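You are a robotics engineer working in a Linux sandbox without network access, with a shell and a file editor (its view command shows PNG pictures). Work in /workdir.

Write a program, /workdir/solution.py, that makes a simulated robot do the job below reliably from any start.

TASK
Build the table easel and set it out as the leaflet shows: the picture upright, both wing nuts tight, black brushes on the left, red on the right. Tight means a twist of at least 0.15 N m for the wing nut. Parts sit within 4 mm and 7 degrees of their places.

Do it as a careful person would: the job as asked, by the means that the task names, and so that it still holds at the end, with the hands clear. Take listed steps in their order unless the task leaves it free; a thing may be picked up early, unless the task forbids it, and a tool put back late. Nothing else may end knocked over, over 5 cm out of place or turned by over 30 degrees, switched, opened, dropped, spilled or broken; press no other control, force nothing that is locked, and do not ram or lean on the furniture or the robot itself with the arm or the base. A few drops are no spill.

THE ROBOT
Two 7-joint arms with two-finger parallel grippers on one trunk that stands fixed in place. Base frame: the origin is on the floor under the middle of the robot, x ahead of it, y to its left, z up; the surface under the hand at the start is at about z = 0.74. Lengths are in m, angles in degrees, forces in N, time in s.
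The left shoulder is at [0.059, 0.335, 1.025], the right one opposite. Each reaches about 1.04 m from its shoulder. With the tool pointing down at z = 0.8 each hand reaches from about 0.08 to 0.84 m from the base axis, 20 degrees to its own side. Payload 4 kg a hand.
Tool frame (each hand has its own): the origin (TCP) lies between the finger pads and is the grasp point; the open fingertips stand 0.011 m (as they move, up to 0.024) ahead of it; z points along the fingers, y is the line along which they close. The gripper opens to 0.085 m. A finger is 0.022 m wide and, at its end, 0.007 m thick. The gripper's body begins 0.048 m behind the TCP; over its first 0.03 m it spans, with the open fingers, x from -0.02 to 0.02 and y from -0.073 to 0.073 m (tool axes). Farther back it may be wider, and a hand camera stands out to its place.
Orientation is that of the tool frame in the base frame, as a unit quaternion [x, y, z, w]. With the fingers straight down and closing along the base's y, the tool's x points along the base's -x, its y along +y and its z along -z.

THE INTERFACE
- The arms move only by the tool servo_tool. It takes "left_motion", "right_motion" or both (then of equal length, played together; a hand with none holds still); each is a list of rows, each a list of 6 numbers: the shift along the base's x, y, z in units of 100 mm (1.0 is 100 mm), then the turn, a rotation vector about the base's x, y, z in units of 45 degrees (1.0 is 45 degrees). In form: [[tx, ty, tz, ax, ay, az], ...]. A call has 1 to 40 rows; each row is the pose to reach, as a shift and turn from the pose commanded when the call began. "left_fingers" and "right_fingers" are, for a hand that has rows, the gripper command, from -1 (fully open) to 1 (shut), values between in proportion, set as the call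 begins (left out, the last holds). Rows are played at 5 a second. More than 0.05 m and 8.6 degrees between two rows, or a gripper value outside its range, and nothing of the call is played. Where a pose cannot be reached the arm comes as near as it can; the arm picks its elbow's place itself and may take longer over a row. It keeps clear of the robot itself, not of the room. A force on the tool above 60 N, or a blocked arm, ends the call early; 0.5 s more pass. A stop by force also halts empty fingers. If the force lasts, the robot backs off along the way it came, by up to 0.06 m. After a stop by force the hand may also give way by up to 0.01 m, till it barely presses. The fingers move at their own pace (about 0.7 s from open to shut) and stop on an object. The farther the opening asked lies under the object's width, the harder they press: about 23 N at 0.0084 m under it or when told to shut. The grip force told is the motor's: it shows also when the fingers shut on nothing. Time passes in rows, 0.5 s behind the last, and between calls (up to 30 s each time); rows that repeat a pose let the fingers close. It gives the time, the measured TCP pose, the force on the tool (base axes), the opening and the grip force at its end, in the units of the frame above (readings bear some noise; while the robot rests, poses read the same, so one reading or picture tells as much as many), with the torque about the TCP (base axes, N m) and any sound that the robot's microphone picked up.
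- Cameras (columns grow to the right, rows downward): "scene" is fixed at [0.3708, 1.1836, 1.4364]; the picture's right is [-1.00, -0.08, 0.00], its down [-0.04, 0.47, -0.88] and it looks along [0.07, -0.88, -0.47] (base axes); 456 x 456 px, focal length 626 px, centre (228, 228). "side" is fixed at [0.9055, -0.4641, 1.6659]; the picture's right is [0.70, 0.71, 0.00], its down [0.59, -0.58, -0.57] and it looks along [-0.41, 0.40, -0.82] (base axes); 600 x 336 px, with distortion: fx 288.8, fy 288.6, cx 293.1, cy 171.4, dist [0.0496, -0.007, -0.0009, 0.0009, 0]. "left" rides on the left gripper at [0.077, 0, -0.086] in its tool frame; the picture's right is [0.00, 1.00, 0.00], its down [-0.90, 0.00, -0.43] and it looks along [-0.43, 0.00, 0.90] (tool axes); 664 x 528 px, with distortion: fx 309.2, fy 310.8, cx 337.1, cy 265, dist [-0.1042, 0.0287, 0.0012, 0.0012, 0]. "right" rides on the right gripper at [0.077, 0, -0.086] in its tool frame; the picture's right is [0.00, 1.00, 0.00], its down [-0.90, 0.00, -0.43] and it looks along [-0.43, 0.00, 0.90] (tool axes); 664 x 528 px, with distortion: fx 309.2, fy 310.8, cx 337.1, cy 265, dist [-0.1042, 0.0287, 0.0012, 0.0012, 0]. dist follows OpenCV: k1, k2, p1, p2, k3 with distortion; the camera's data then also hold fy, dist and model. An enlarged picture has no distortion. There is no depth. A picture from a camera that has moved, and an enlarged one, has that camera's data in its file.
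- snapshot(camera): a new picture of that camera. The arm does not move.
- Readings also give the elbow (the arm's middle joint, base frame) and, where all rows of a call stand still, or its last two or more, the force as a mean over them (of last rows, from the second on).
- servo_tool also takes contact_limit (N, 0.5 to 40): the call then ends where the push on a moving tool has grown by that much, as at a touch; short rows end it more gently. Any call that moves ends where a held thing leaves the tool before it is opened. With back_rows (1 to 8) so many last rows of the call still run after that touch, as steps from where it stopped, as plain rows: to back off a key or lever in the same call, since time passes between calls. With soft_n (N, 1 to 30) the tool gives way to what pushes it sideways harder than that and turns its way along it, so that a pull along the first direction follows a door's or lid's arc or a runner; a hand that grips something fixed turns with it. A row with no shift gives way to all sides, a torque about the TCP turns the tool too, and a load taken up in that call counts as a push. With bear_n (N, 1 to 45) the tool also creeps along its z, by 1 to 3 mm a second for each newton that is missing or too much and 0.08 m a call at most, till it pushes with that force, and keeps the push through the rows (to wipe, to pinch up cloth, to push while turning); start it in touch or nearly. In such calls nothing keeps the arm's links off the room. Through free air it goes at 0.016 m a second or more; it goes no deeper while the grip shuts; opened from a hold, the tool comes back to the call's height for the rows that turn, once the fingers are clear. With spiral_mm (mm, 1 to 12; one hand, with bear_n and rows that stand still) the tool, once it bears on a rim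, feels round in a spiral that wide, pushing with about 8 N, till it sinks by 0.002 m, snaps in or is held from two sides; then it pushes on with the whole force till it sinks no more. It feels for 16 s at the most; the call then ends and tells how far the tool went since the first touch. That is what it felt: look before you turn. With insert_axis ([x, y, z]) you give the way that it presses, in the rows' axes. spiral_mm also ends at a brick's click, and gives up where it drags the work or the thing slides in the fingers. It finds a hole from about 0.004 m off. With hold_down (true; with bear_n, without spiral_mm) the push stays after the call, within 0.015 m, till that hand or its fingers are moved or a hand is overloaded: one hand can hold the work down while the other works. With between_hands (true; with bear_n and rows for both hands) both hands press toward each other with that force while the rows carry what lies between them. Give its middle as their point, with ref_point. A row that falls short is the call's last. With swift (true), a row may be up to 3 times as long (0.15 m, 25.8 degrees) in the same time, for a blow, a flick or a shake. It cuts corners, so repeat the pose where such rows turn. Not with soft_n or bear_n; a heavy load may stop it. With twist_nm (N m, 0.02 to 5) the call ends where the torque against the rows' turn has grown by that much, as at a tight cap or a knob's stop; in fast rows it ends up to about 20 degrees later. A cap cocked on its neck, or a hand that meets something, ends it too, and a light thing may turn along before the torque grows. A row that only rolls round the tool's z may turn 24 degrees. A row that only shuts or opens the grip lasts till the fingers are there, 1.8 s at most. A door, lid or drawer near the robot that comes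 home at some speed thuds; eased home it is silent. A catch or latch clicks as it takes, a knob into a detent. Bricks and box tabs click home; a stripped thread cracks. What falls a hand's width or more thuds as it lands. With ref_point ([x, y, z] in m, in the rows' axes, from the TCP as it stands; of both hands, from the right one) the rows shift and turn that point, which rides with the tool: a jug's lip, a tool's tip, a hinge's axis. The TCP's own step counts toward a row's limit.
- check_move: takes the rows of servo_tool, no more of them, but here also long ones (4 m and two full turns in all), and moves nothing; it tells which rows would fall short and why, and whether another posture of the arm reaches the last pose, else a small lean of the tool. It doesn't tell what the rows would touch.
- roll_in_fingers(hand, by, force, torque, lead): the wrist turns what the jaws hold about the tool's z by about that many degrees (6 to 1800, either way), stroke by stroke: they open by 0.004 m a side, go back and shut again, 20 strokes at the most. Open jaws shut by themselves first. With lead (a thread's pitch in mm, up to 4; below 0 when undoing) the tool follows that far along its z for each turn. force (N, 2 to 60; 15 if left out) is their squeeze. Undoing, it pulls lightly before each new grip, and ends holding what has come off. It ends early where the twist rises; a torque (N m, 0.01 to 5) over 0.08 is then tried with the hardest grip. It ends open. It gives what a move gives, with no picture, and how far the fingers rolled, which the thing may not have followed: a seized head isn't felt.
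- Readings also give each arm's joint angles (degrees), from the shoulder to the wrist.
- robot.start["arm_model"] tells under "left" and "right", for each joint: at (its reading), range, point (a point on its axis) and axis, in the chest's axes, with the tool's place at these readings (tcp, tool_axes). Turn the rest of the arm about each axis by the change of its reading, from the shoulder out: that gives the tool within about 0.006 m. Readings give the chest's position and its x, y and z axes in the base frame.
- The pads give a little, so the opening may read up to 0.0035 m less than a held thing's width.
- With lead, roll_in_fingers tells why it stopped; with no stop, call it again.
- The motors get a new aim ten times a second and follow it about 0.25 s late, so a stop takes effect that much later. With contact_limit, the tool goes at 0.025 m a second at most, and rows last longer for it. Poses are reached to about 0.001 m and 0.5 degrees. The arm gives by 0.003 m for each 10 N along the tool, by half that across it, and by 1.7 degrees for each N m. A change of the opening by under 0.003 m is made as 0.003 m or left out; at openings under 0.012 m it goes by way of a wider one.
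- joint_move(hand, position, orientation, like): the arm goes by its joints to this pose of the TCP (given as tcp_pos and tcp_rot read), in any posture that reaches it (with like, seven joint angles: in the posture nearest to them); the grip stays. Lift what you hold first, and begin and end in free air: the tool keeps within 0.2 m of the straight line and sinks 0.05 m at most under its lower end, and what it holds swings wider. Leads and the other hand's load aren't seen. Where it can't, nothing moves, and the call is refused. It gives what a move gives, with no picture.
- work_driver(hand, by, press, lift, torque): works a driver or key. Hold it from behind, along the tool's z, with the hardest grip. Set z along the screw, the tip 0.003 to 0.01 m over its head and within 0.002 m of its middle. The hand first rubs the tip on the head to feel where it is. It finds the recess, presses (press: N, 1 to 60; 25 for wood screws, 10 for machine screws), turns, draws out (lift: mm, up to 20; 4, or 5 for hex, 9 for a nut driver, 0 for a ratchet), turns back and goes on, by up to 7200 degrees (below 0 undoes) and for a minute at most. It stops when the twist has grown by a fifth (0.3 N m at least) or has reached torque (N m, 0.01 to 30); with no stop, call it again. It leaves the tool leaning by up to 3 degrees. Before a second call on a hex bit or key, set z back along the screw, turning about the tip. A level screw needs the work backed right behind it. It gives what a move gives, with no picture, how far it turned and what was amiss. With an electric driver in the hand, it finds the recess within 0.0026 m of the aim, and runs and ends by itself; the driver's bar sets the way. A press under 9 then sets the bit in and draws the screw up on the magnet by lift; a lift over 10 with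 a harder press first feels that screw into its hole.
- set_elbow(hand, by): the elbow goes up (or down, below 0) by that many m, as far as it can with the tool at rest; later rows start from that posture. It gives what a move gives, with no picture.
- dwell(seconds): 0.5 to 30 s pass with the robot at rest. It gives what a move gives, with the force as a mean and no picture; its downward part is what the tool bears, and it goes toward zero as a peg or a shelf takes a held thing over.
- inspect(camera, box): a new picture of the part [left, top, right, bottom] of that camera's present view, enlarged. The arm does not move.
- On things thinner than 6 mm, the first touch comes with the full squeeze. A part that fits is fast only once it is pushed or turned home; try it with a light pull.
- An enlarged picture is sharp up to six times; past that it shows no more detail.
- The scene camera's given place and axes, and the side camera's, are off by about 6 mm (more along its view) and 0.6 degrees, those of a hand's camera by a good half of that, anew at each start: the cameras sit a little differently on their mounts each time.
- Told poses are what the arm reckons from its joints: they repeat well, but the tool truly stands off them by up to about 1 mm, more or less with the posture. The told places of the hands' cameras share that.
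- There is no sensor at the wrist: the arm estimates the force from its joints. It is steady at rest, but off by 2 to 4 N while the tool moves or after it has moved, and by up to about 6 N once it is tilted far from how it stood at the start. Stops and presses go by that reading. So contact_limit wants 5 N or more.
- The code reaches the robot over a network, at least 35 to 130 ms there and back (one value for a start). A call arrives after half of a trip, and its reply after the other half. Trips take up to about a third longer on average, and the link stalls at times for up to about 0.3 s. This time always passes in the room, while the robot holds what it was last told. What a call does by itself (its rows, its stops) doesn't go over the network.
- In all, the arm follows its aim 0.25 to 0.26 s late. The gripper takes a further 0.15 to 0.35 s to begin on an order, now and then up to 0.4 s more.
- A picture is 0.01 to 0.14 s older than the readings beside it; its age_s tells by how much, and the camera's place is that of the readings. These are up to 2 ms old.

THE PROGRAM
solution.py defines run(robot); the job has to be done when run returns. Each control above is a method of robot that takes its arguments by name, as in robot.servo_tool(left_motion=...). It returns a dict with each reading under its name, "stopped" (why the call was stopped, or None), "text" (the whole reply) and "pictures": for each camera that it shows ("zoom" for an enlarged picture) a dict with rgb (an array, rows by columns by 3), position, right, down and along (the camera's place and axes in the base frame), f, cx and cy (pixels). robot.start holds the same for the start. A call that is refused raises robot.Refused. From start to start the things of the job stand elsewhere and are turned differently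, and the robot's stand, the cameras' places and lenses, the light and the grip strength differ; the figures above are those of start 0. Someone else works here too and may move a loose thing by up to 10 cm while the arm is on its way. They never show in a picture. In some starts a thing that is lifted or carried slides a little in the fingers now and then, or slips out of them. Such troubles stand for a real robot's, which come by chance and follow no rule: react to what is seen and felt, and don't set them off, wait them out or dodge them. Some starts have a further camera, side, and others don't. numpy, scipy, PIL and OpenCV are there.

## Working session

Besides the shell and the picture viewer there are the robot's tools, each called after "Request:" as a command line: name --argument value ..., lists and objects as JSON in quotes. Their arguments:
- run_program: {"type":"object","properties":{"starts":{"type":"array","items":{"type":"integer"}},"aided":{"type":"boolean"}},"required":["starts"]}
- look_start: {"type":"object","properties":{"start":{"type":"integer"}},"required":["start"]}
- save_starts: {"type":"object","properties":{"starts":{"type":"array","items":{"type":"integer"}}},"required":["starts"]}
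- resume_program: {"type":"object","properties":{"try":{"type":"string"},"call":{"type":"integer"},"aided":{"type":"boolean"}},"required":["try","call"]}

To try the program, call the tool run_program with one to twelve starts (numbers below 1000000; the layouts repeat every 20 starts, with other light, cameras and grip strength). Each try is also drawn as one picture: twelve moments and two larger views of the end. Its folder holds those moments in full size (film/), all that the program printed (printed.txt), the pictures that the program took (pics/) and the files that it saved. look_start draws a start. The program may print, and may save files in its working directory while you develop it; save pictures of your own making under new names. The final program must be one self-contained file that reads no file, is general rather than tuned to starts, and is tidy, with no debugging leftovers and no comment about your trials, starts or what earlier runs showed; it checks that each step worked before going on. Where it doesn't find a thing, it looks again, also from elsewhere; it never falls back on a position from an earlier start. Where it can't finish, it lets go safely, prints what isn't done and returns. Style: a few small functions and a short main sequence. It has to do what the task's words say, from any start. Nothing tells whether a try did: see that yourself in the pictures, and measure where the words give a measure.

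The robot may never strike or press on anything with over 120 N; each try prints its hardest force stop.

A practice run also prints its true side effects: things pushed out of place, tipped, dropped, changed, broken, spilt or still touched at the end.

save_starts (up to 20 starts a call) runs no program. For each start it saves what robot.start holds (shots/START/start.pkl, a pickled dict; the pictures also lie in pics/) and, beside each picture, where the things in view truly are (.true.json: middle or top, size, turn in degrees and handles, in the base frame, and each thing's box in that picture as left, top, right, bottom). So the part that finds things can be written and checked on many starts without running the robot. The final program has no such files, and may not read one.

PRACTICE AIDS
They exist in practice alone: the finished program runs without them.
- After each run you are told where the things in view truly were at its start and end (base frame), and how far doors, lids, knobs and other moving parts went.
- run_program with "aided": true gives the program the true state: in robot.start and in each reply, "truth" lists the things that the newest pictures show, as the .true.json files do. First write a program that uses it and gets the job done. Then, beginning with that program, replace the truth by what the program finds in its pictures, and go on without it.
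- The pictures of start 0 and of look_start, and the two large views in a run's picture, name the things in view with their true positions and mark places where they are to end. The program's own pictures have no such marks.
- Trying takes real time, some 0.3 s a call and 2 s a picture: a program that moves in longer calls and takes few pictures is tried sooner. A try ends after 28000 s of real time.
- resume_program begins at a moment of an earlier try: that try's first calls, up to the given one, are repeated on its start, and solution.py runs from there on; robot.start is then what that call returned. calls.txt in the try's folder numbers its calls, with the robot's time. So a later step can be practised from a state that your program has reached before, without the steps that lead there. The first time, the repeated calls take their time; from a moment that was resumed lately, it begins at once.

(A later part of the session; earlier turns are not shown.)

```bash
cd /workdir; cat dev/e_hand.py dev/f_survey.py
```

```text
# ----------------------------------------------------------------------------------------------
# The hands and what stands around them
# ----------------------------------------------------------------------------------------------
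class Trouble(Exception):
    """A step did not work."""


class Part:
    def __init__(self, kind, pose):
        self.kind, self.pose, self.shape = kind, pose, SHAPES[kind]
        self.seat = None        # once it is built in, its place in the base's frame

    @property
    def boxes(self):
        return self.pose @ self.shape.boxes


class Bench:
    """All that is known of the table."""

    def __init__(self, robot):
        self.parts = []
        self.clutter = NO_BOXES
        self.table = Shape().solid((0, -1000, 640), (1300, 1000, 740)).boxes
        self.hands = {side: Hand(robot, side, self) for side in SIDES}

    def all(self, kind):
        return [part for part in self.parts if part.kind == kind]

    @property
    def base(self):
        return self.all('base')[0]

    @property
    def built(self):
        """The base, the uprights on it, and then the other parts that are in their seats."""
        seated = [part for part in self.parts if part.seat is not None]
        return [self.base] + sorted(seated, key=lambda part: part.kind != 'upright')

    def screens(self, *but):
        """The boxes of the parts, which may hide things from a camera."""
        return np.concatenate([NO_BOXES] + [part.boxes for part in self.parts if part not in but])

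    def obstacles(self, hand, *but):
        return np.concatenate([self.screens(hand.load, *but), self.table, self.clutter, hand.other.boxes()])


class Hand:
    """One arm with its gripper and camera. pose is where the tool is meant to be, felt where it reads."""

    def __init__(self, robot, side, bench):
        self.robot, self.side, self.bench = robot, side, bench
        self.chain = Chain(robot.start, side)
        self.mount, self.bias = np.zeros(6), np.eye(4)
        self.lens = View(robot.start['pictures'][side], self.mount)
        self.load = None                        # the part in the fingers
        self.hold = self.taken = None           # its pose in the tool's frame: now, and as it was taken
        self.read(robot.start)
        self.pose = self.felt

    @property
    def other(self):
        return self.bench.hands['left' if self.side == 'right' else 'right']

    @property
    def felt(self):
        return self.told @ self.bias

    def boxes(self):
        """The gripper in the base frame."""
        return self.felt @ gripper_boxes(round(self.opening, 3))

    def read(self, reply):
        self.told = shift(*reply[self.side + '_tcp_pos'])
        self.told[:3, :3] = Rotation.from_quat(reply[self.side + '_tcp_rot']).as_matrix()
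        self.joints = np.array(reply[self.side + '_joint angles'], float)
        self.force = np.array(reply[self.side + '_ft_force'], float)
        self.torque = np.array(reply[self.side + '_ft_torque'], float)
        self.opening = reply[self.side + '_opening']
        if self.load:
            self.load.pose = self.felt @ self.hold

    def follow(self, poses, **options):
        """Plays one row for each pose. Gives the reason if it was stopped."""
        for first in range(0, len(poses), 40):
            some = poses[first:first + 40]
            rows = [[*(place_of(pose) - place_of(self.pose)) * 10, *turn_of(pose @ inv(self.pose)) / 45] for pose in some]
            reply = self.robot.servo_tool(**{self.side + '_motion': np.round(rows, 6).tolist()}, **options)
            self.read(reply)
            astray = reply['stopped'] or 'bear_n' in options or 'soft_n' in options
            self.pose = self.felt if astray else some[-1]
            if reply['stopped']:
                return reply['stopped']
        return None

    def go(self, *poses, step=0.025, **options):
        return self.follow(path_through([self.pose, *poses], step)[1:], **options)

    def fingers(self, opening):
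        command = float(np.clip(1 - 2 * opening / FULL_OPENING, -1, 1))
        self.follow([self.pose], **{self.side + '_fingers': command})

    def look(self, points=None):
        """A new picture from this hand's camera, enlarged about the points if they fill little of it."""
        box = None
        if points is not None:
            self.lens.told = self.felt @ CAMERA
            pixels = self.lens.project(points)
            middle, half = (pixels.max(axis=0) + pixels.min(axis=0)) / 2, np.ptp(pixels, axis=0) / 2 + 12
            half = np.array(self.lens.size) / 2 * max(0.2, *(2 * half / self.lens.size))
            if half[0] < 0.4 * self.lens.size[0]:
                middle = np.clip(middle, half, self.lens.size - half)
                box = [int(value) for value in (*middle - half, *middle + half)]
        if box:
            picture = self.robot.inspect(camera=self.side, box=box)['pictures']['zoom']
        else:
            picture = self.robot.snapshot(camera=self.side)['pictures'][self.side]
        view = View(picture, self.mount)
        self.bias = inv(self.told) @ view.told @ inv(CAMERA)
        self.settle()
        view.screens = np.concatenate([self.boxes()[:11], self.other.boxes()])
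        if self.load:
            self.load.pose = self.felt @ self.hold
        return view

    def settle(self):
        """With the tool in free air, brings the pose that it is meant to have nearer to the one that it has."""
        distance, angle = apart(self.pose, self.felt)
        self.pose = self.felt if distance > 2 * MM or angle > 0.8 else line(self.pose, self.felt, distance / 3.5 + 1e-9)[0]

    def travel(self, goal, then=()):
        """Takes the tool to the goal by a clear way, in a posture that lets it go on through the poses in then."""
        self.mind_other_arm()
        wanted, cost = self.chain.best_posture([goal, *then], self.joints)
        if not np.isfinite(cost):
            raise Trouble('the arm cannot reach there')
        onward = path_through([goal, *then], 0.1, 20)
        is_clear = self.clear_test(goal)
        for out, back in self.detours(goal, is_clear):
            leave, cross, arrive = line(self.pose, out, 0.03), line(out, back, 0.04), line(back, goal, 0.03)
            start, strain = self.chain.track(self.joints, leave)
            if not np.isfinite(strain[0]) or not is_clear(line(out, back, 0.015, 4)):
                continue
            end, strain = self.chain.track(start, cross + arrive)
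            if np.isfinite(strain[0]) and self.chain.track(end, onward)[1][0] < cost + 0.6:
                stop = self.follow(leave * (out is not self.pose) + cross + arrive * (back is not goal))
                break
            end, strain = self.chain.track(wanted, line(goal, back, 0.03))
            postures = np.linspace(start[0], end[0], int(np.abs(end - start).max() / 3) + 2)
            if np.isfinite(strain[0] + self.chain.strain(postures).max()) and is_clear(self.chain.forward(postures)[0]):
                stop = self.follow(leave * (out is not self.pose)) or self.swing(end[0]) or self.go(back, goal, step=0.03)
                break
        else:
            raise Trouble('there is no clear way for the arm')
        if stop or apart(self.felt, goal)[0] > 6 * MM:
            self.pose = self.felt
            trace('short', goal, self.felt, self.joints, wanted)
            raise Trouble(stop or 'the arm fell short')
        self.settle()

    def mind_other_arm(self):
        self.chain.avoid = np.concatenate([self.other.chain.column, self.other.chain.limbs(self.other.joints)[0]])

    def clear_test(self, goal):
        """A test for poses on the way to the goal: they keep 2 cm from things, less only near its two ends."""
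        body, obstacles = gripper_boxes(round(self.opening, 3)), self.bench.obstacles(self)
        if self.load:
            body = np.concatenate([body, self.hold @ self.load.shape.boxes])
        ends = [(place_of(end), clearance(end @ body, obstacles) - 1.5 * MM) for end in (self.pose, goal)]

        def margin(pose):
            return min(0.02, *(gap + 0.06 * np.linalg.norm(place_of(pose) - place) for place, gap in ends))

        return lambda poses: all(clearance(pose @ body, obstacles, 0.021) > margin(pose) for pose in poses)

    def detours(self, goal, is_clear):
        """Pairs of poses above or before the tool and the goal, the shortest way first."""
        lifts = [(0, 0, up) for up in (0.03, 0.07, 0.12, 0.18, 0.26)]
        lifts += [(-back, 0, up) for back, up in ((0.03, 0.03), (0.07, 0.07), (0.12, 0.12), (0.12, 0.2), (0.1, 0), (0.2, 0.06))]
        outs, backs = ([end] + [moved(end, lift) for lift in lifts if is_clear(line(end, moved(end, lift), 0.015))]
                       for end in (self.pose, goal))
        return sorted(itertools.product(outs, backs), key=lambda pair: sum(
            np.linalg.norm(place_of(a) - place_of(b)) for a, b in zip((self.pose, *pair), (*pair, goal))))

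    def swing(self, posture):
        """Moves the joints straight to the posture, a piece at a time."""
        for step in np.linspace(self.joints, posture, int(np.abs(posture - self.joints).max() / 70) + 2)[1:]:
            pose = self.chain.forward(step)[0][0]
            reply = self.robot.joint_move(hand=self.side, position=place_of(pose).tolist(), like=step.tolist(),
                                          orientation=Rotation.from_matrix(pose[:3, :3]).as_quat().tolist())
            self.read(reply)
            self.pose = self.felt
            if reply['stopped']:
                return reply['stopped']
        return None

    def travel_to_easiest(self, goals):
        """Goes to one of the goals; the earlier ones in the list are the better."""
        body, obstacles = gripper_boxes(round(self.opening, 3)), self.bench.obstacles(self)
        goals = [goal for goal in goals if self.chain.may_reach([goal]) and clearance(goal @ body, obstacles) > 0.02]
        self.mind_other_arm()
        costs = [self.chain.best_posture([goal], self.joints)[1] + 0.03 * rank for rank, goal in enumerate(goals)]
        if not goals:
            raise Trouble('there is no room for the hand')
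        self.travel(goals[np.argmin(costs)])

    @property
    def yaw(self):
        return yaw_of(self.pose @ ry(180))

    def go_and_look(self, target, distance, yaws=None, leans=(10, 25, -10, 40), points=None):
        """A view of the target from about that distance, the wrist leant toward the shoulder."""
        yaws = self.yaw + np.array([0, 35, -35, 80, -80, 180]) if yaws is None else yaws
        axis = unit(np.cross(Z, self.chain.points[1] - target))
        eye = place_of(CAMERA) + distance * unit((-0.26, 0, 0.97))
        self.travel_to_easiest([shift(*target) @ turn(axis * lean) @ pointing(yaw, 0) @ shift(*-eye)
                                for lean in leans for yaw in yaws])
        return self.look(points)

    def rise_to(self, x, y, z):
        """Goes to that place, pointing down."""
        self.travel_to_easiest([shift(x, y, z) @ pointing(self.yaw + more, 0) for more in (0, 25, -25, 60, -60)])

    def park(self):
        """Takes the hand out of the other's way."""
        place = np.array([0.38, 0.45 * SIDES[self.side], 1.1])
        if np.linalg.norm(place_of(self.pose) - place) > 0.03:
            self.rise_to(*place)


# ----------------------------------------------------------------------------------------------
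# Finding things
# ----------------------------------------------------------------------------------------------
CELL = 0.002
CELLS = np.stack(np.meshgrid(np.arange(0.1, 1.05, CELL), np.arange(-0.8, 0.8, CELL), [0.0], indexing='ij'), -1)[:, :, 0]


def top_view(view, height):
    """The view's colours at the cells of a level plane, the table's grey as 1, and which cells it shows."""
    points = CELLS + height * Z
    pixels = view.project(points)
    colours = view.sample(view.rgb, pixels).astype(np.float32) + 4
    shown = view.inside(pixels) & ~hidden_cells(view, height, view.screens)
    grey = shown & (colours.max(axis=2) < 1.3 * colours.min(axis=2)) & (colours.min(axis=2) > 60)
    return colours / np.median(colours[grey if grey.any() else shown], axis=0), shown


def hidden_cells(view, height, boxes):
    """The cells of a level plane that the boxes hide from the view."""
    eye, mask = place_of(view.pose), np.zeros(CELLS.shape[:2], np.uint8)
    for corners in corners_of(boxes).reshape(-1, 8, 3):
        if height < corners[:, 2].max() and corners[:, 2].min() < eye[2]:
            cast = eye + (corners - eye) * (eye[2] - height) / np.clip(eye[2] - corners[:, 2:], 0.005, eye[2] - height)
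            cv2.fillConvexPoly(mask, cv2.convexHull(np.round((cast - CELLS[0, 0])[:, 1::-1] / CELL).astype(np.int32)), 1)
    return mask > 0


def is_wood(colours):
    return colours[..., 0] > 1.28 * colours[..., 2]


def is_felt(colours):
    return (colours[..., 1] > 1.05 * colours[..., 0]) & (colours[..., 1] > 0.95 * colours[..., 2]) & (colours[..., 0] < 0.6)


def vote(views, height, test):
    """For each cell, the share of the views that show it which find the test true."""
    tops = [top_view(view, height) for view in views]
    return sum(shown & test(colours) for colours, shown in tops) / np.maximum(1, sum(shown for _, shown in tops))


def find_rectangle(votes, size, band, allowed=True):
    """The pose of a rectangle that has the votes in a band inside its outline and none outside, and its score."""
    best, pose = -np.inf, None
    offsets = np.stack(np.meshgrid(*[np.arange(-110, 111) * CELL] * 2, [0.0], indexing='ij'), -1)[:, :, 0]
    for yaw in range(-40, 41, 2):
        over = (np.abs(carry(rz(-yaw), offsets))[..., :2] - np.array(size) / 2).max(axis=2)
        inner, border = (over < 0) & (over > -band), (over >= 0) & (over < 0.014)
        scores = cv2.filter2D(votes, -1, inner / inner.sum() - border / border.sum(), borderType=cv2.BORDER_CONSTANT)
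        scores = scores * allowed
        if scores.max() > best:
            best, pose = scores.max(), shift(*CELLS.reshape(-1, 3)[scores.argmax()] + 0.74 * Z) @ rz(yaw)
    return pose, best


def locate(views, shape, guess, reach, turning, screens=NO_BOXES):
    """A shape that lies flat within reach mm and turning degrees of the guess: its pose and the views' support."""
    step = max(1.0, reach / 8)
    pose, _ = search(views, shape, guess, grid((reach, step), (reach, step), None, None, None, (turning, step * 0.6)), step, screens)
    return refine(views, shape, pose, (step * 2, step * 2, 0.3, 0.05, 0.05, step), (step + 1, 2, 1, 0.7), screens)


def find_base(bench):
    """Looks over the table with both hands till the base is found."""
    views = []
    for ahead in (0.42, 0.52, 0.32):
        for side, hand in bench.hands.items():
            hand.rise_to(ahead, 0.24 * SIDES[side], 1.15)
        views += [hand.look() for hand in bench.hands.values()]
        pose, score = find_rectangle(vote(views, 0.76, is_wood), (0.2, 0.3), 0.1)
        if score > 0.5:
            bench.parts.append(Part('base', pose))
            return views
    raise Trouble('the base was not found')


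def calibrate(hand):
    """Finds how the hand's camera sits on its mount, from its fingers and from views of the base all round."""
    base, views, places = hand.bench.base, [], []
    first, way = hand.yaw, np.sign(hand.joints[6])
    for yaw, distance, leans in ((140, 0.32, (10, 25, -5)), (80, 0.26, (30, 15, 0)), (20, 0.3, (15, 30, 0))):
        views.append(hand.go_and_look(carry(base.pose, (0, 0, 0.03)), distance, first + way * (yaw + np.array([0, 25])), leans))
        pose, _ = search(views[-1:], base.shape, base.pose, grid((22, 2), (22, 2), (8, 8), None, None, (3, 1.5)), 2)
        places.append(place_of(refine(views[-1:], base.shape, pose, (4, 4, 8, 0.3, 0.3, 2), (4, 3, 2, 1))[0]))
    terms = np.concatenate([np.c_[np.eye(3)[:, :2], -view.pose[:3, :3]] for view in views])
    solution = np.linalg.lstsq(terms, np.concatenate(places - base.pose[2, 3] * Z), rcond=None)[0]
    hand.mount[:3] += solution[2:] / MM
    guess = shift(*solution[:2], base.pose[2, 3]) @ rz(yaw_of(pose))
    base.pose, support = refine(views, base.shape, guess, (3, 3, 0.3, 0.02, 0.02, 2), (3, 2, 1.5, 1, 0.7),
                                fingers=pad_shape(hand.opening))
    trace('calibrate', hand.side, hand.mount, base.pose, support)
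    if support < 0.5:
        raise Trouble('the base does not look as it should')
    return views


def find_tray(bench, hand, kind, middle, views):
    """The tray on that hand's side of the base, and the parts packed in it."""
    beside = (CELLS[..., 1] - bench.base.pose[1, 3]) * SIDES[hand.side] > 0.2
    pose, score = find_rectangle(vote(views, 0.748, is_felt), (0.26, 0.22), 0.02, beside)
    pose = pose @ at(-middle)
    view = hand.go_and_look(carry(pose, (-0.02, 0, 0)), 0.42)
    packed = np.concatenate([place @ SHAPES[name].boxes for name, place in PACKED[kind]])
    pose, _ = search([view], SHAPES[kind], pose, grid((78, 3), (15, 3), None, None, None, (4, 2)), 2.5)
    pose, support = locate([view], SHAPES[kind], pose, 6, 2, pose @ packed)
    trace(kind, pose, score, support)
    bench.parts += [Part(kind, pose)] + [Part(name, pose @ place) for name, place in PACKED[kind]]
    return view


def survey(bench):
    left, right = bench.hands['left'], bench.hands['right']
    views = find_base(bench)
    left.park()
    views += calibrate(right)
    views.append(find_tray(bench, right, 'small tray', -23, views))
    right.park()
    views += calibrate(left)
    views.append(find_tray(bench, left, 'wood tray', -35, views))
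    return views
```

```bash
cd /workdir; cat dev/g_grips.py dev/h_handling.py
```

```text
# ----------------------------------------------------------------------------------------------
# Choosing grips
# ----------------------------------------------------------------------------------------------
class Grip:
    """The tool's pose in a part's frame. The pads lie about the point and reach under mm below it."""

    def __init__(self, point, yaw, tilt, width, under, cost=0.0, play=14, roll=0):
        sine, cosine = np.sin(np.radians(max(abs(tilt), 0.01))), np.cos(np.radians(tilt))
        behind = under * sine / cosine
        ahead = min(under * cosine / sine, 22 / cosine - behind)
        way = 1 if tilt >= 0 else -1
        corner = at(*point) @ rz(yaw) @ rx(roll) @ at(way * (behind - ahead) / 2, 0, -under)
        self.pose = corner @ pointing(0, tilt) @ at(-11 * way, 0, -finger_tip(width * MM))
        self.width, self.open, self.cost = width * MM, (width + play) * MM, cost


def slat_grips(width, height, unders, end, middle=True, play=10):
    """Across a slat, at its middle or, leaning outward, at either end."""
    grips = [Grip((0, 0, height), yaw, tilt, width, under, abs(tilt) / 60 - under / 30, play)
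             for yaw in (-90, 90) for tilt in (0, -20, 20, -35, 35) for under in unders if middle]
    return grips + [Grip((0, side * end, height), -90 * side * np.sign(tilt), tilt, width, under,
                         0.5 + abs(tilt) / 100 - under / 30, play)
                    for side in (-1, 1) for tilt in (38, 48, 58, -55, -62) for under in unders]


class Handling:
    """How a kind of part is handled, in mm and in its own frame.

    It is lifted by lift and taken home by step, but let go drop short of its seat. turns are the poses,
    from its seat, in which it may be put in."""

    def __init__(self, grips, lift, step, turns=(np.eye(4),), drop=0.0, peek=0.0, keeps_turn=True):
        self.grips, self.lift, self.turns, self.drop = grips, lift * MM, turns, drop * MM
        self.peek, self.keeps_turn = peek * MM, keeps_turn
        self.way, self.depth = unit(step), np.linalg.norm(step) * MM

    def short_of(self, seat, distance):
        return seat @ shift(*-distance * self.way)


ROUND = range(-180, 180, 30)
SPINS = [rz(angle) for angle in ROUND]
HANDLING = {
    'upright': Handling([Grip((0, 0, height), 0, tilt, 18, 14, abs(tilt - 50) / 40 + height / 200, 20)
                         for height in (125, 145) for tilt in (42, 50, 58)], 45, (0, 0, -30)),
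    'peg': Handling([Grip((-18, 0, 0), 0, tilt, 14, 8, abs(tilt - 40) / 60 + abs(roll) / 40, 10, roll)
                     for tilt in (15, 24, 33, 42) for roll in (0, -20, 20)],
                    25, (26, 0, 0), [rx(angle) for angle in range(-60, 61, 15)]),
    'ledge': Handling(slat_grips(48, 9, (7.5,), 82, middle=False, play=6), 40, (0, 0, -148)),
    'picture': Handling([Grip((0, y, 95), yaw, tilt, 12, 10, abs(tilt) / 60 + abs(y) / 60, 12)
                         for yaw in (-90, 90) for tilt in (0, -15, 15, -28, 28) for y in (0, -22, 22)],
                        45, (0, 0, -12), [at(-6) @ ry(-lean) @ at(6) for lean in (1, 5, 9)], keeps_turn=False),
    'clamp bar': Handling(slat_grips(48, 7, (5.5, 11), 70), 35, (0, 0, -27)),
    'head rail': Handling(slat_grips(24, 5, (3.5, 9), 62), 30, (0, 0, -21)),
    'washer': Handling([Grip((0, 0, 1), yaw, tilt, 18, 3.5, abs(tilt) / 60, 10)
                        for yaw in ROUND for tilt in (0, -20, 20, -35, 35)], 25, (0, 0, -11), SPINS, 3.5, 24),
    'palette': Handling([Grip((0, 0, 9), yaw, tilt, 46, 6, abs(tilt) / 60, 10)
                         for yaw in (-90, 90) for tilt in (0, -15, 15, -30, 30)], 30, (0, 0, -6), [rz(0), rz(180)]),
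    'pot': Handling([Grip((0, 0, 30), yaw, tilt, 44, 14, abs(tilt) / 80)
                     for yaw in ROUND for tilt in (0, -25, 25, -45, 45)], 50, (0, 0, -10), SPINS),
    'brush': Handling([Grip((0, 0, 95), yaw, tilt, 10.4, 12, abs(tilt - 50) / 40)
                       for yaw in ROUND for tilt in (42, 50, 58)], 50, (0, 0, -35), SPINS),
}
HOVER = 0.012       # the gap before a seat's mouth at which a part is lined up
READY = 0.06        # how far the fingers stand back from a part before they take it


def crowding(poses, opening, obstacles):
    """A cost for how near to things the gripper comes at the poses."""
    gripper = gripper_boxes(round(opening, 3))
    tips = min(clearance(pose @ gripper[[0, 1, 5, 6]], obstacles, 0.004) for pose in poses)
    body = min(clearance(pose @ np.delete(gripper, [0, 1, 5, 6], axis=0), obstacles, 0.015) for pose in poses)
    return np.inf if tips < 0.4 * MM or body < 2 * MM else (0.004 - tips) * 100 + (0.015 - body) * 80


def stations(part, grip, goal):
    """The tool's poses from before the part is taken to after it is let go."""
    how = HANDLING[part.kind]
    taken, placed = part.pose @ grip.pose, how.short_of(goal, how.drop) @ grip.pose
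    hovering = how.short_of(goal, how.depth + HOVER) @ grip.pose
    return [taken @ shift(z=-READY), taken, moved(taken, how.lift * Z), hovering, placed, placed @ shift(z=-0.04)]


def plan(bench, part, seat, grips=None, sides=SIDES):
    """The best hand and grip for taking the part to its seat, and the turn that it is put in with."""
    obstacles = np.concatenate([bench.screens(part), bench.table, bench.clutter])
    turns, options = HANDLING[part.kind].turns, []
    for grip in grips or HANDLING[part.kind].grips:
        if clearance(grip.pose @ gripper_boxes(round(grip.width, 3))[10:], part.shape.boxes) < 2 * MM:
            continue
        taking = grip.cost + crowding(stations(part, grip, seat)[:2], grip.open, obstacles)
        taking += crowding([part.pose @ grip.pose], grip.width, obstacles)
        for turned in turns if np.isfinite(taking) else ():
            poses = stations(part, grip, seat @ turned)
            swing = apart(seat @ turned, part.pose)[1] / 150
            if swing > 0.8 and len(turns) > 3:
                continue
            placing = crowding(path_through(poses[3:], 0.05), grip.width + 8 * MM, obstacles)
            for side in sides:
                across = max(0, (bench.base.pose[1, 3] - part.pose[1, 3]) * SIDES[side]) * 6
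                options.append((taking + placing + swing + across, side, grip, turned, poses))
    best = (np.inf,)
    for cost, side, grip, turned, poses in sorted(options, key=lambda option: option[0]):
        if cost >= best[0] - 0.2:
            break
        hand = bench.hands[side]
        hand.chain.avoid = hand.other.chain.column
        if hand.chain.may_reach(poses):
            best = min(best, (cost + hand.chain.best_posture(poses, hand.joints)[1], hand, grip, turned), key=lambda option: option[0])
    if not np.isfinite(best[0]):
        raise Trouble(f'no grip on the {part.kind} is within reach')
    trace('plan', part.kind, best[0], best[1].side, best[2].pose, best[3])
    return best[1:]


# ----------------------------------------------------------------------------------------------
# Taking a part and putting it in its seat
# ----------------------------------------------------------------------------------------------
def see_lying(hand, part, view):
    """Corrects the pose of a part that stands about where it was last seen. Gives the view's support."""
    old = part.pose
    part.pose, support = relocate([view], part.shape, part.pose, (2, 2, 0.4, 0.4, 0.4, 1.5),
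                                  grid((6, 1), (6, 1), None, None, None, (3, 1)), hand.bench.screens(part))
    trace('lying', part.kind, inv(old) @ part.pose, support)
    return support


def see_held(hand, view):
    """Corrects how the load sits in the fingers: near how it was taken, unless it has clearly slid."""
    shape, screens = Shape().include(hand.load.shape, hand.taken), hand.bench.screens(hand.load)
    pose, support = refine([view], shape, hand.felt, (0.7, 0.3, 0.7, 0.3, 0.6, 0.3), (2, 1, 0.7), screens)
    slid, better = (pose, support) if support > 0.85 else relocate(
        [view], shape, pose, (2, 0.3, 2, 0.3, 3, 0.3), grid((6, 1), None, (6, 1), None, (8, 1)), screens)
    trace('held', hand.load.kind, inv(hand.felt) @ pose, support, *((inv(hand.felt) @ slid, better) if better > support + 0.04 else ()))
    hand.hold = inv(hand.felt) @ pose @ hand.taken
    if better > support + 0.12:
        hand.hold = hand.taken = inv(hand.felt) @ slid @ hand.taken
    hand.load.pose = hand.felt @ hand.hold
    return max(support, better)


def see_group(bench, views, parts, frame, spread, changes=None, radius=np.inf):
    """Corrects the poses of parts that are one body, from their edges near the frame. Gives the views' support."""
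    shape, screens = Shape(), bench.screens(*parts)
    for part in parts:
        shape.include(part.shape, inv(frame) @ part.pose)
    if changes is None:
        pose, support = refine(views, shape.within(radius), frame, spread, screens=screens)
    else:
        pose, support = relocate(views, shape.within(radius), frame, spread, changes, screens)
    trace('  group', len(parts), radius, inv(frame) @ pose, support)
    for part in parts:
        part.pose = pose @ inv(frame) @ part.pose
    return support


def see_easel(hand, view):
    """Corrects the pose of the base and of the uprights, which lean in their sockets. Gives the view's support."""
    bench, base = hand.bench, hand.bench.base
    level = shift(*place_of(base.pose)) @ rz(yaw_of(base.pose)) @ inv(base.pose)
    for part in bench.built:
        part.pose = level @ part.pose
    support = see_group(bench, [view], bench.built, base.pose, (2, 2, 1, 0.4, 0.4, 0.7))
    if support < 0.5:
        support = see_group(bench, [view], bench.built, base.pose, (2, 2, 1, 0.4, 0.4, 0.7),
                            grid((16, 2), (16, 2), None, None, None, (6, 1.5)))
    rests = [inv(seat_of(bench, part.seat)) @ part.pose for part in bench.built[1:]]
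    for part in bench.built[1:3] if not any(part.kind == 'head rail' for part in bench.built) else ():
        socket = base.pose @ part.seat
        lean = turn(np.degrees(np.cross(Z, carry(inv(socket) @ part.pose, 0.2 * Z) / 0.2)))
        guess = socket @ lean @ rz(yaw_of(inv(socket) @ part.pose))
        part.pose, seen = refine([view], part.shape, guess, (0.4, 0.4, 0.3, 0.5, 0.5, 0.5), screens=bench.screens(part))
        trace('  upright', inv(socket) @ part.pose, seen)
    for part, rest in list(zip(bench.built[1:], rests))[2:]:
        part.pose = seat_of(bench, part.seat) @ rest
    return support


def seat_of(bench, seat):
    """Where a seat of the base's frame is now. Those on the uprights lean with the nearest one, or with both."""
    local = carry(inv(FOOT), place_of(seat))
    uprights = [part for part in bench.all('upright') if part.seat is not None and part.seat[1, 3] * local[1] > -1e-4]
    if abs(local[0]) > 0.02 or local[2] < 0.03 or not uprights:
        return bench.base.pose @ seat
    frames = [part.pose @ inv(part.seat) @ FOOT for part in uprights]
    tops = [carry(part.pose, 0.2 * Z) for part in sorted(uprights, key=lambda part: part.seat[1, 3])]
    up = unit(sum(frame[:3, 2] for frame in frames))
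    ahead = unit(np.cross(tops[1] - tops[0] if len(tops) == 2 else bench.base.pose[:3, 1], up))
    rack = shift(*np.mean([place_of(part.pose) for part in uprights], axis=0))
    rack[:3, :3] = np.c_[ahead, np.cross(up, ahead), up]
    return rack @ shift(y=-np.mean([part.seat[1, 3] for part in uprights])) @ inv(FOOT) @ seat


def take(hand, part, grip, then):
    """Takes the part with that grip and lifts it."""
    hand.fingers(grip.open)
    hand.travel(part.pose @ grip.pose @ shift(z=-READY), then)
    if see_lying(hand, part, hand.look(corners_of(part.boxes))) < 0.3:
        raise Trouble(f'the {part.kind} is not where it was')
    taken = part.pose @ grip.pose
    hand.go(taken @ shift(z=-0.03))
    if hand.go(taken, step=0.005, contact_limit=8):
        raise Trouble(f'the fingers met something on the way to the {part.kind}')
    hand.fingers(0)
    trace('gripped', hand.opening * 1000, grip.width * 1000, hand.force)
    if not -4.5 * MM < hand.opening - grip.width < 2 * MM:
        raise Trouble(f'the fingers missed the {part.kind}')
    off = inv(hand.felt) @ taken
    hand.load, hand.hold = part, shift(*place_of(off) * (1, 0, 1)) @ ry(turn_of(off)[1]) @ inv(grip.pose)
    hand.taken = hand.hold
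    hand.go(moved(hand.pose, HANDLING[part.kind].lift * Z), step=0.008)
    trace('lifted', hand.opening * 1000, hand.force, hand.torque)


def line_up(hand, seat, turned):
    """Brings the load up to the mouth of its seat, correcting by eye as it goes. Gives the load's pose at home."""
    bench, how = hand.bench, HANDLING[hand.load.kind]
    views = [hand.look()]
    see_held(hand, views[0])
    see_easel(hand, views[0])
    if how.peek:
        hand.go(moved(hand.pose @ shift(x=-how.peek), 0.012 * Z), step=0.008)
        views.append(hand.look(around(how.short_of(seat_of(bench, seat), how.depth), 0.03)))
    for gap in (7, 3.5, 7, 3.5, 7, 3.5, None):
        mouth = how.short_of(seat_of(bench, seat), how.depth)
        see_group(bench, views[:2] + views[2:][-1:], bench.built, mouth, (2, 2, 2, 0.3, 0.3, 0.4), grid((5, 1), (5, 1), (3, 1.5)), 0.085)
        goal = seat_of(bench, seat) @ turned
        off = inv(goal) @ hand.load.pose
        trace('off', off)
        near = -place_of(off) @ how.way < how.depth + 5 * MM
        if near and np.linalg.norm(np.cross(place_of(off), how.way)) < 1.3 * MM and np.linalg.norm(turn_of(off)) < 1.2:
            return goal
        if gap is None:
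            raise Trouble(f'the {hand.load.kind} could not be lined up')
        hand.go(how.short_of(goal, how.depth + gap * MM) @ inv(hand.hold), step=0.004)
        views.append(hand.look(np.concatenate([corners_of(hand.load.boxes), around(mouth, 0.025)])))
        see_held(hand, views[-1])


def feed(hand, goal, short, step, limit):
    """Moves the load toward its goal till that much is left or it is held up. Gives the way that is left."""
    how = HANDLING[hand.load.kind]
    left = -place_of(inv(goal) @ hand.load.pose) @ how.way
    for _ in range(6):
        poses = [how.short_of(goal, distance) @ inv(hand.hold) for distance in (max(left - 1.5 * MM, short), short)]
        stop = hand.go(*poses, step=step, contact_limit=limit)
        before, left = left, -place_of(inv(goal) @ hand.load.pose) @ how.way
        trace('feed', left * 1000, stop and 'stop', hand.force @ goal[:3, :3], hand.torque @ goal[:3, :3], inv(goal) @ hand.load.pose)
        if not stop or left < max(short, 0) + 1.5 * MM or left > before - 1.5 * MM:
            break
    return left


def shove(hand, goal, way, limit):
    """Pushes the tool along the way to the goal with up to limit N, making up for the arm's give. Then it eases off."""
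    calm, trim = hand.force, np.zeros(3)
    give = hand.chain.give(hand.joints, way)
    for _ in range(40):
        error = place_of(goal) - place_of(hand.felt)
        left, push = error @ way, (calm - hand.force) @ way
        trace('  shove', left * 1000, push, (error - left * way) * 1000, calm - hand.force - push * way)
        STIFF.append((hand.joints, hand.force - calm, hand.pose, hand.felt))
        if left < 0.3 * MM or push > limit:
            break
        trim += 0.3 * (error - left * way)
        ahead = (place_of(hand.pose) - place_of(goal)) @ way + min(left + 1.5 * MM, 3 * MM)
        if hand.go(moved(goal, ahead * way + trim + (give - (give @ way) * way) * (push + 2) * (push > 1.5)), step=2 * MM):
            raise Trouble('the push was stopped')
    hand.go(hand.felt, step=3 * MM)
    return left


def press_peg_home(hand, seat):
    """Pushes on the peg's head with the leading edge of the shut fingertips."""
    home = seat_of(hand.bench, seat)
    way, slant = home[:3, 0], shift(*carry(home, -0.016 * X) - place_of(hand.pose)) @ hand.pose
    pushing = slant @ at(11, 0, -finger_tip(0) + 1)
    hand.go(moved(hand.pose, -0.02 * way), step=0.008)
    hand.go(moved(pushing, -0.027 * way), step=0.008)
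    hand.fingers(0)
    left = shove(hand, moved(pushing, 1.5 * MM * way), way, 36)
    hand.go(moved(hand.pose, -0.006 * way))
    return left


def put_in(hand, seat, turned):
    """Puts the load in its seat."""
    part, how = hand.load, HANDLING[hand.load.kind]
    goal = line_up(hand, seat, turned)
    if part.kind == 'peg':
        if shove(hand, how.short_of(goal, 14 * MM) @ inv(hand.hold), goal[:3, 0], 15) > 7 * MM:
            raise Trouble('the peg did not enter its hole')
        return
    mouth = max(how.depth - 7 * MM, how.drop)
    if feed(hand, goal, mouth, 0.7 * MM, 6) > mouth + 2.5 * MM:
        raise Trouble(f'the {part.kind} did not enter its seat')
    if mouth > how.drop + 4 * MM and feed(hand, goal, how.drop + 4 * MM, 3 * MM, 8) > how.drop + 7 * MM:
        raise Trouble(f'the {part.kind} stuck on its way')
    if feed(hand, goal, how.drop or -4 * MM, 0.7 * MM, 5) > how.drop + 2.5 * MM:
        raise Trouble(f'the {part.kind} did not go home')


def let_go(hand, opening):
    hand.fingers(opening)
    hand.load = None
    hand.go(hand.pose @ shift(z=-0.02), step=0.005)
    hand.go(hand.pose @ shift(z=-0.04))


def hold_base_down(hand, busy, line_y):
    """Presses the base onto the table, clear of the other hand's poses and near the line that it pushes along."""
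    bench, side = hand.bench, SIDES[hand.side]
    others = np.concatenate([pose @ gripper_boxes(0.025) for pose in busy])
    things = np.concatenate([bench.screens(bench.base, hand.other.load), bench.clutter, (bench.base.pose @ bench.base.shape.boxes)[1:2]])
    hand.mind_other_arm()
    options = []
    for (x, y), lean, yaw in itertools.product(((-62, 112), (-62, 30), (-15, 60), (-15, 90), (-62, -30)), (5, 15, 25), (-90, 90, 180)):
        pose = bench.base.pose @ at(x, y * side, 18.4 + 11 * np.sin(np.radians(lean))) @ rx(-lean * side) @ pointing(yaw * side, 0) @ at(z=-24.3)
        poses = [pose @ shift(z=-READY), pose]
        gap = min(clearance(pose @ gripper_boxes(0.0), others, 0.05) for pose in poses)
        if gap > 0.02 and hand.chain.may_reach(poses):
            cost = crowding(poses, 0.0, things) + abs(y * side * MM - line_y) * 8 + (0.05 - gap) * 30 + lean / 20
            options.append((cost + hand.chain.best_posture(poses, hand.joints)[1], poses))
    cost, (ready, pose) = min(options, key=lambda option: option[0], default=(np.inf, (None, None)))
    if not np.isfinite(cost):
        raise Trouble('there is no room to hold the base')
    hand.fingers(0)
    hand.travel(ready, [pose])
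    hand.go(pose @ shift(z=-0.005), step=0.015)
    hand.follow([hand.pose] * 8, bear_n=38, hold_down=True)
    trace('hold', cost, inv(bench.base.pose) @ pose, hand.force, inv(pose) @ hand.felt)


def fit(bench, part, seat):
    """Takes a part and puts it in a seat of the base's frame."""
    how = HANDLING[part.kind]
    hand, grip, turned = plan(bench, part, seat_of(bench, seat))
    hand.other.park()
    poses = stations(part, grip, seat_of(bench, seat) @ turned)
    take(hand, part, grip, poses[1:])
    hand.travel(poses[3], poses[4:])
    checkpoint(bench, 'hover ' + part.kind)
    if part.kind == 'peg':
        hold_base_down(hand.other, poses[3:], seat[1, 3])
    put_in(hand, seat, turned)
    if part.kind == 'peg':
        hand.fingers(grip.width + 9 * MM)
        hand.load = None
        press_peg_home(hand, seat)
        hand.other.go(hand.other.pose @ shift(z=-READY), step=0.015)
        hand.other.pose = hand.other.felt
    let_go(hand, grip.width + 9 * MM)
    part.seat, part.pose = seat, seat_of(bench, seat) @ (turned if how.keeps_turn else np.eye(4))
    view = hand.look()
    see_easel(hand, view)
    pose, support = refine([view], part.shape, part.pose, (2, 2, 2, 1.5, 1.5, 1.5), screens=bench.screens(part))
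    trace('seated', part.kind, inv(part.pose) @ pose, support)
    checkpoint(bench, 'done ' + part.kind)
```

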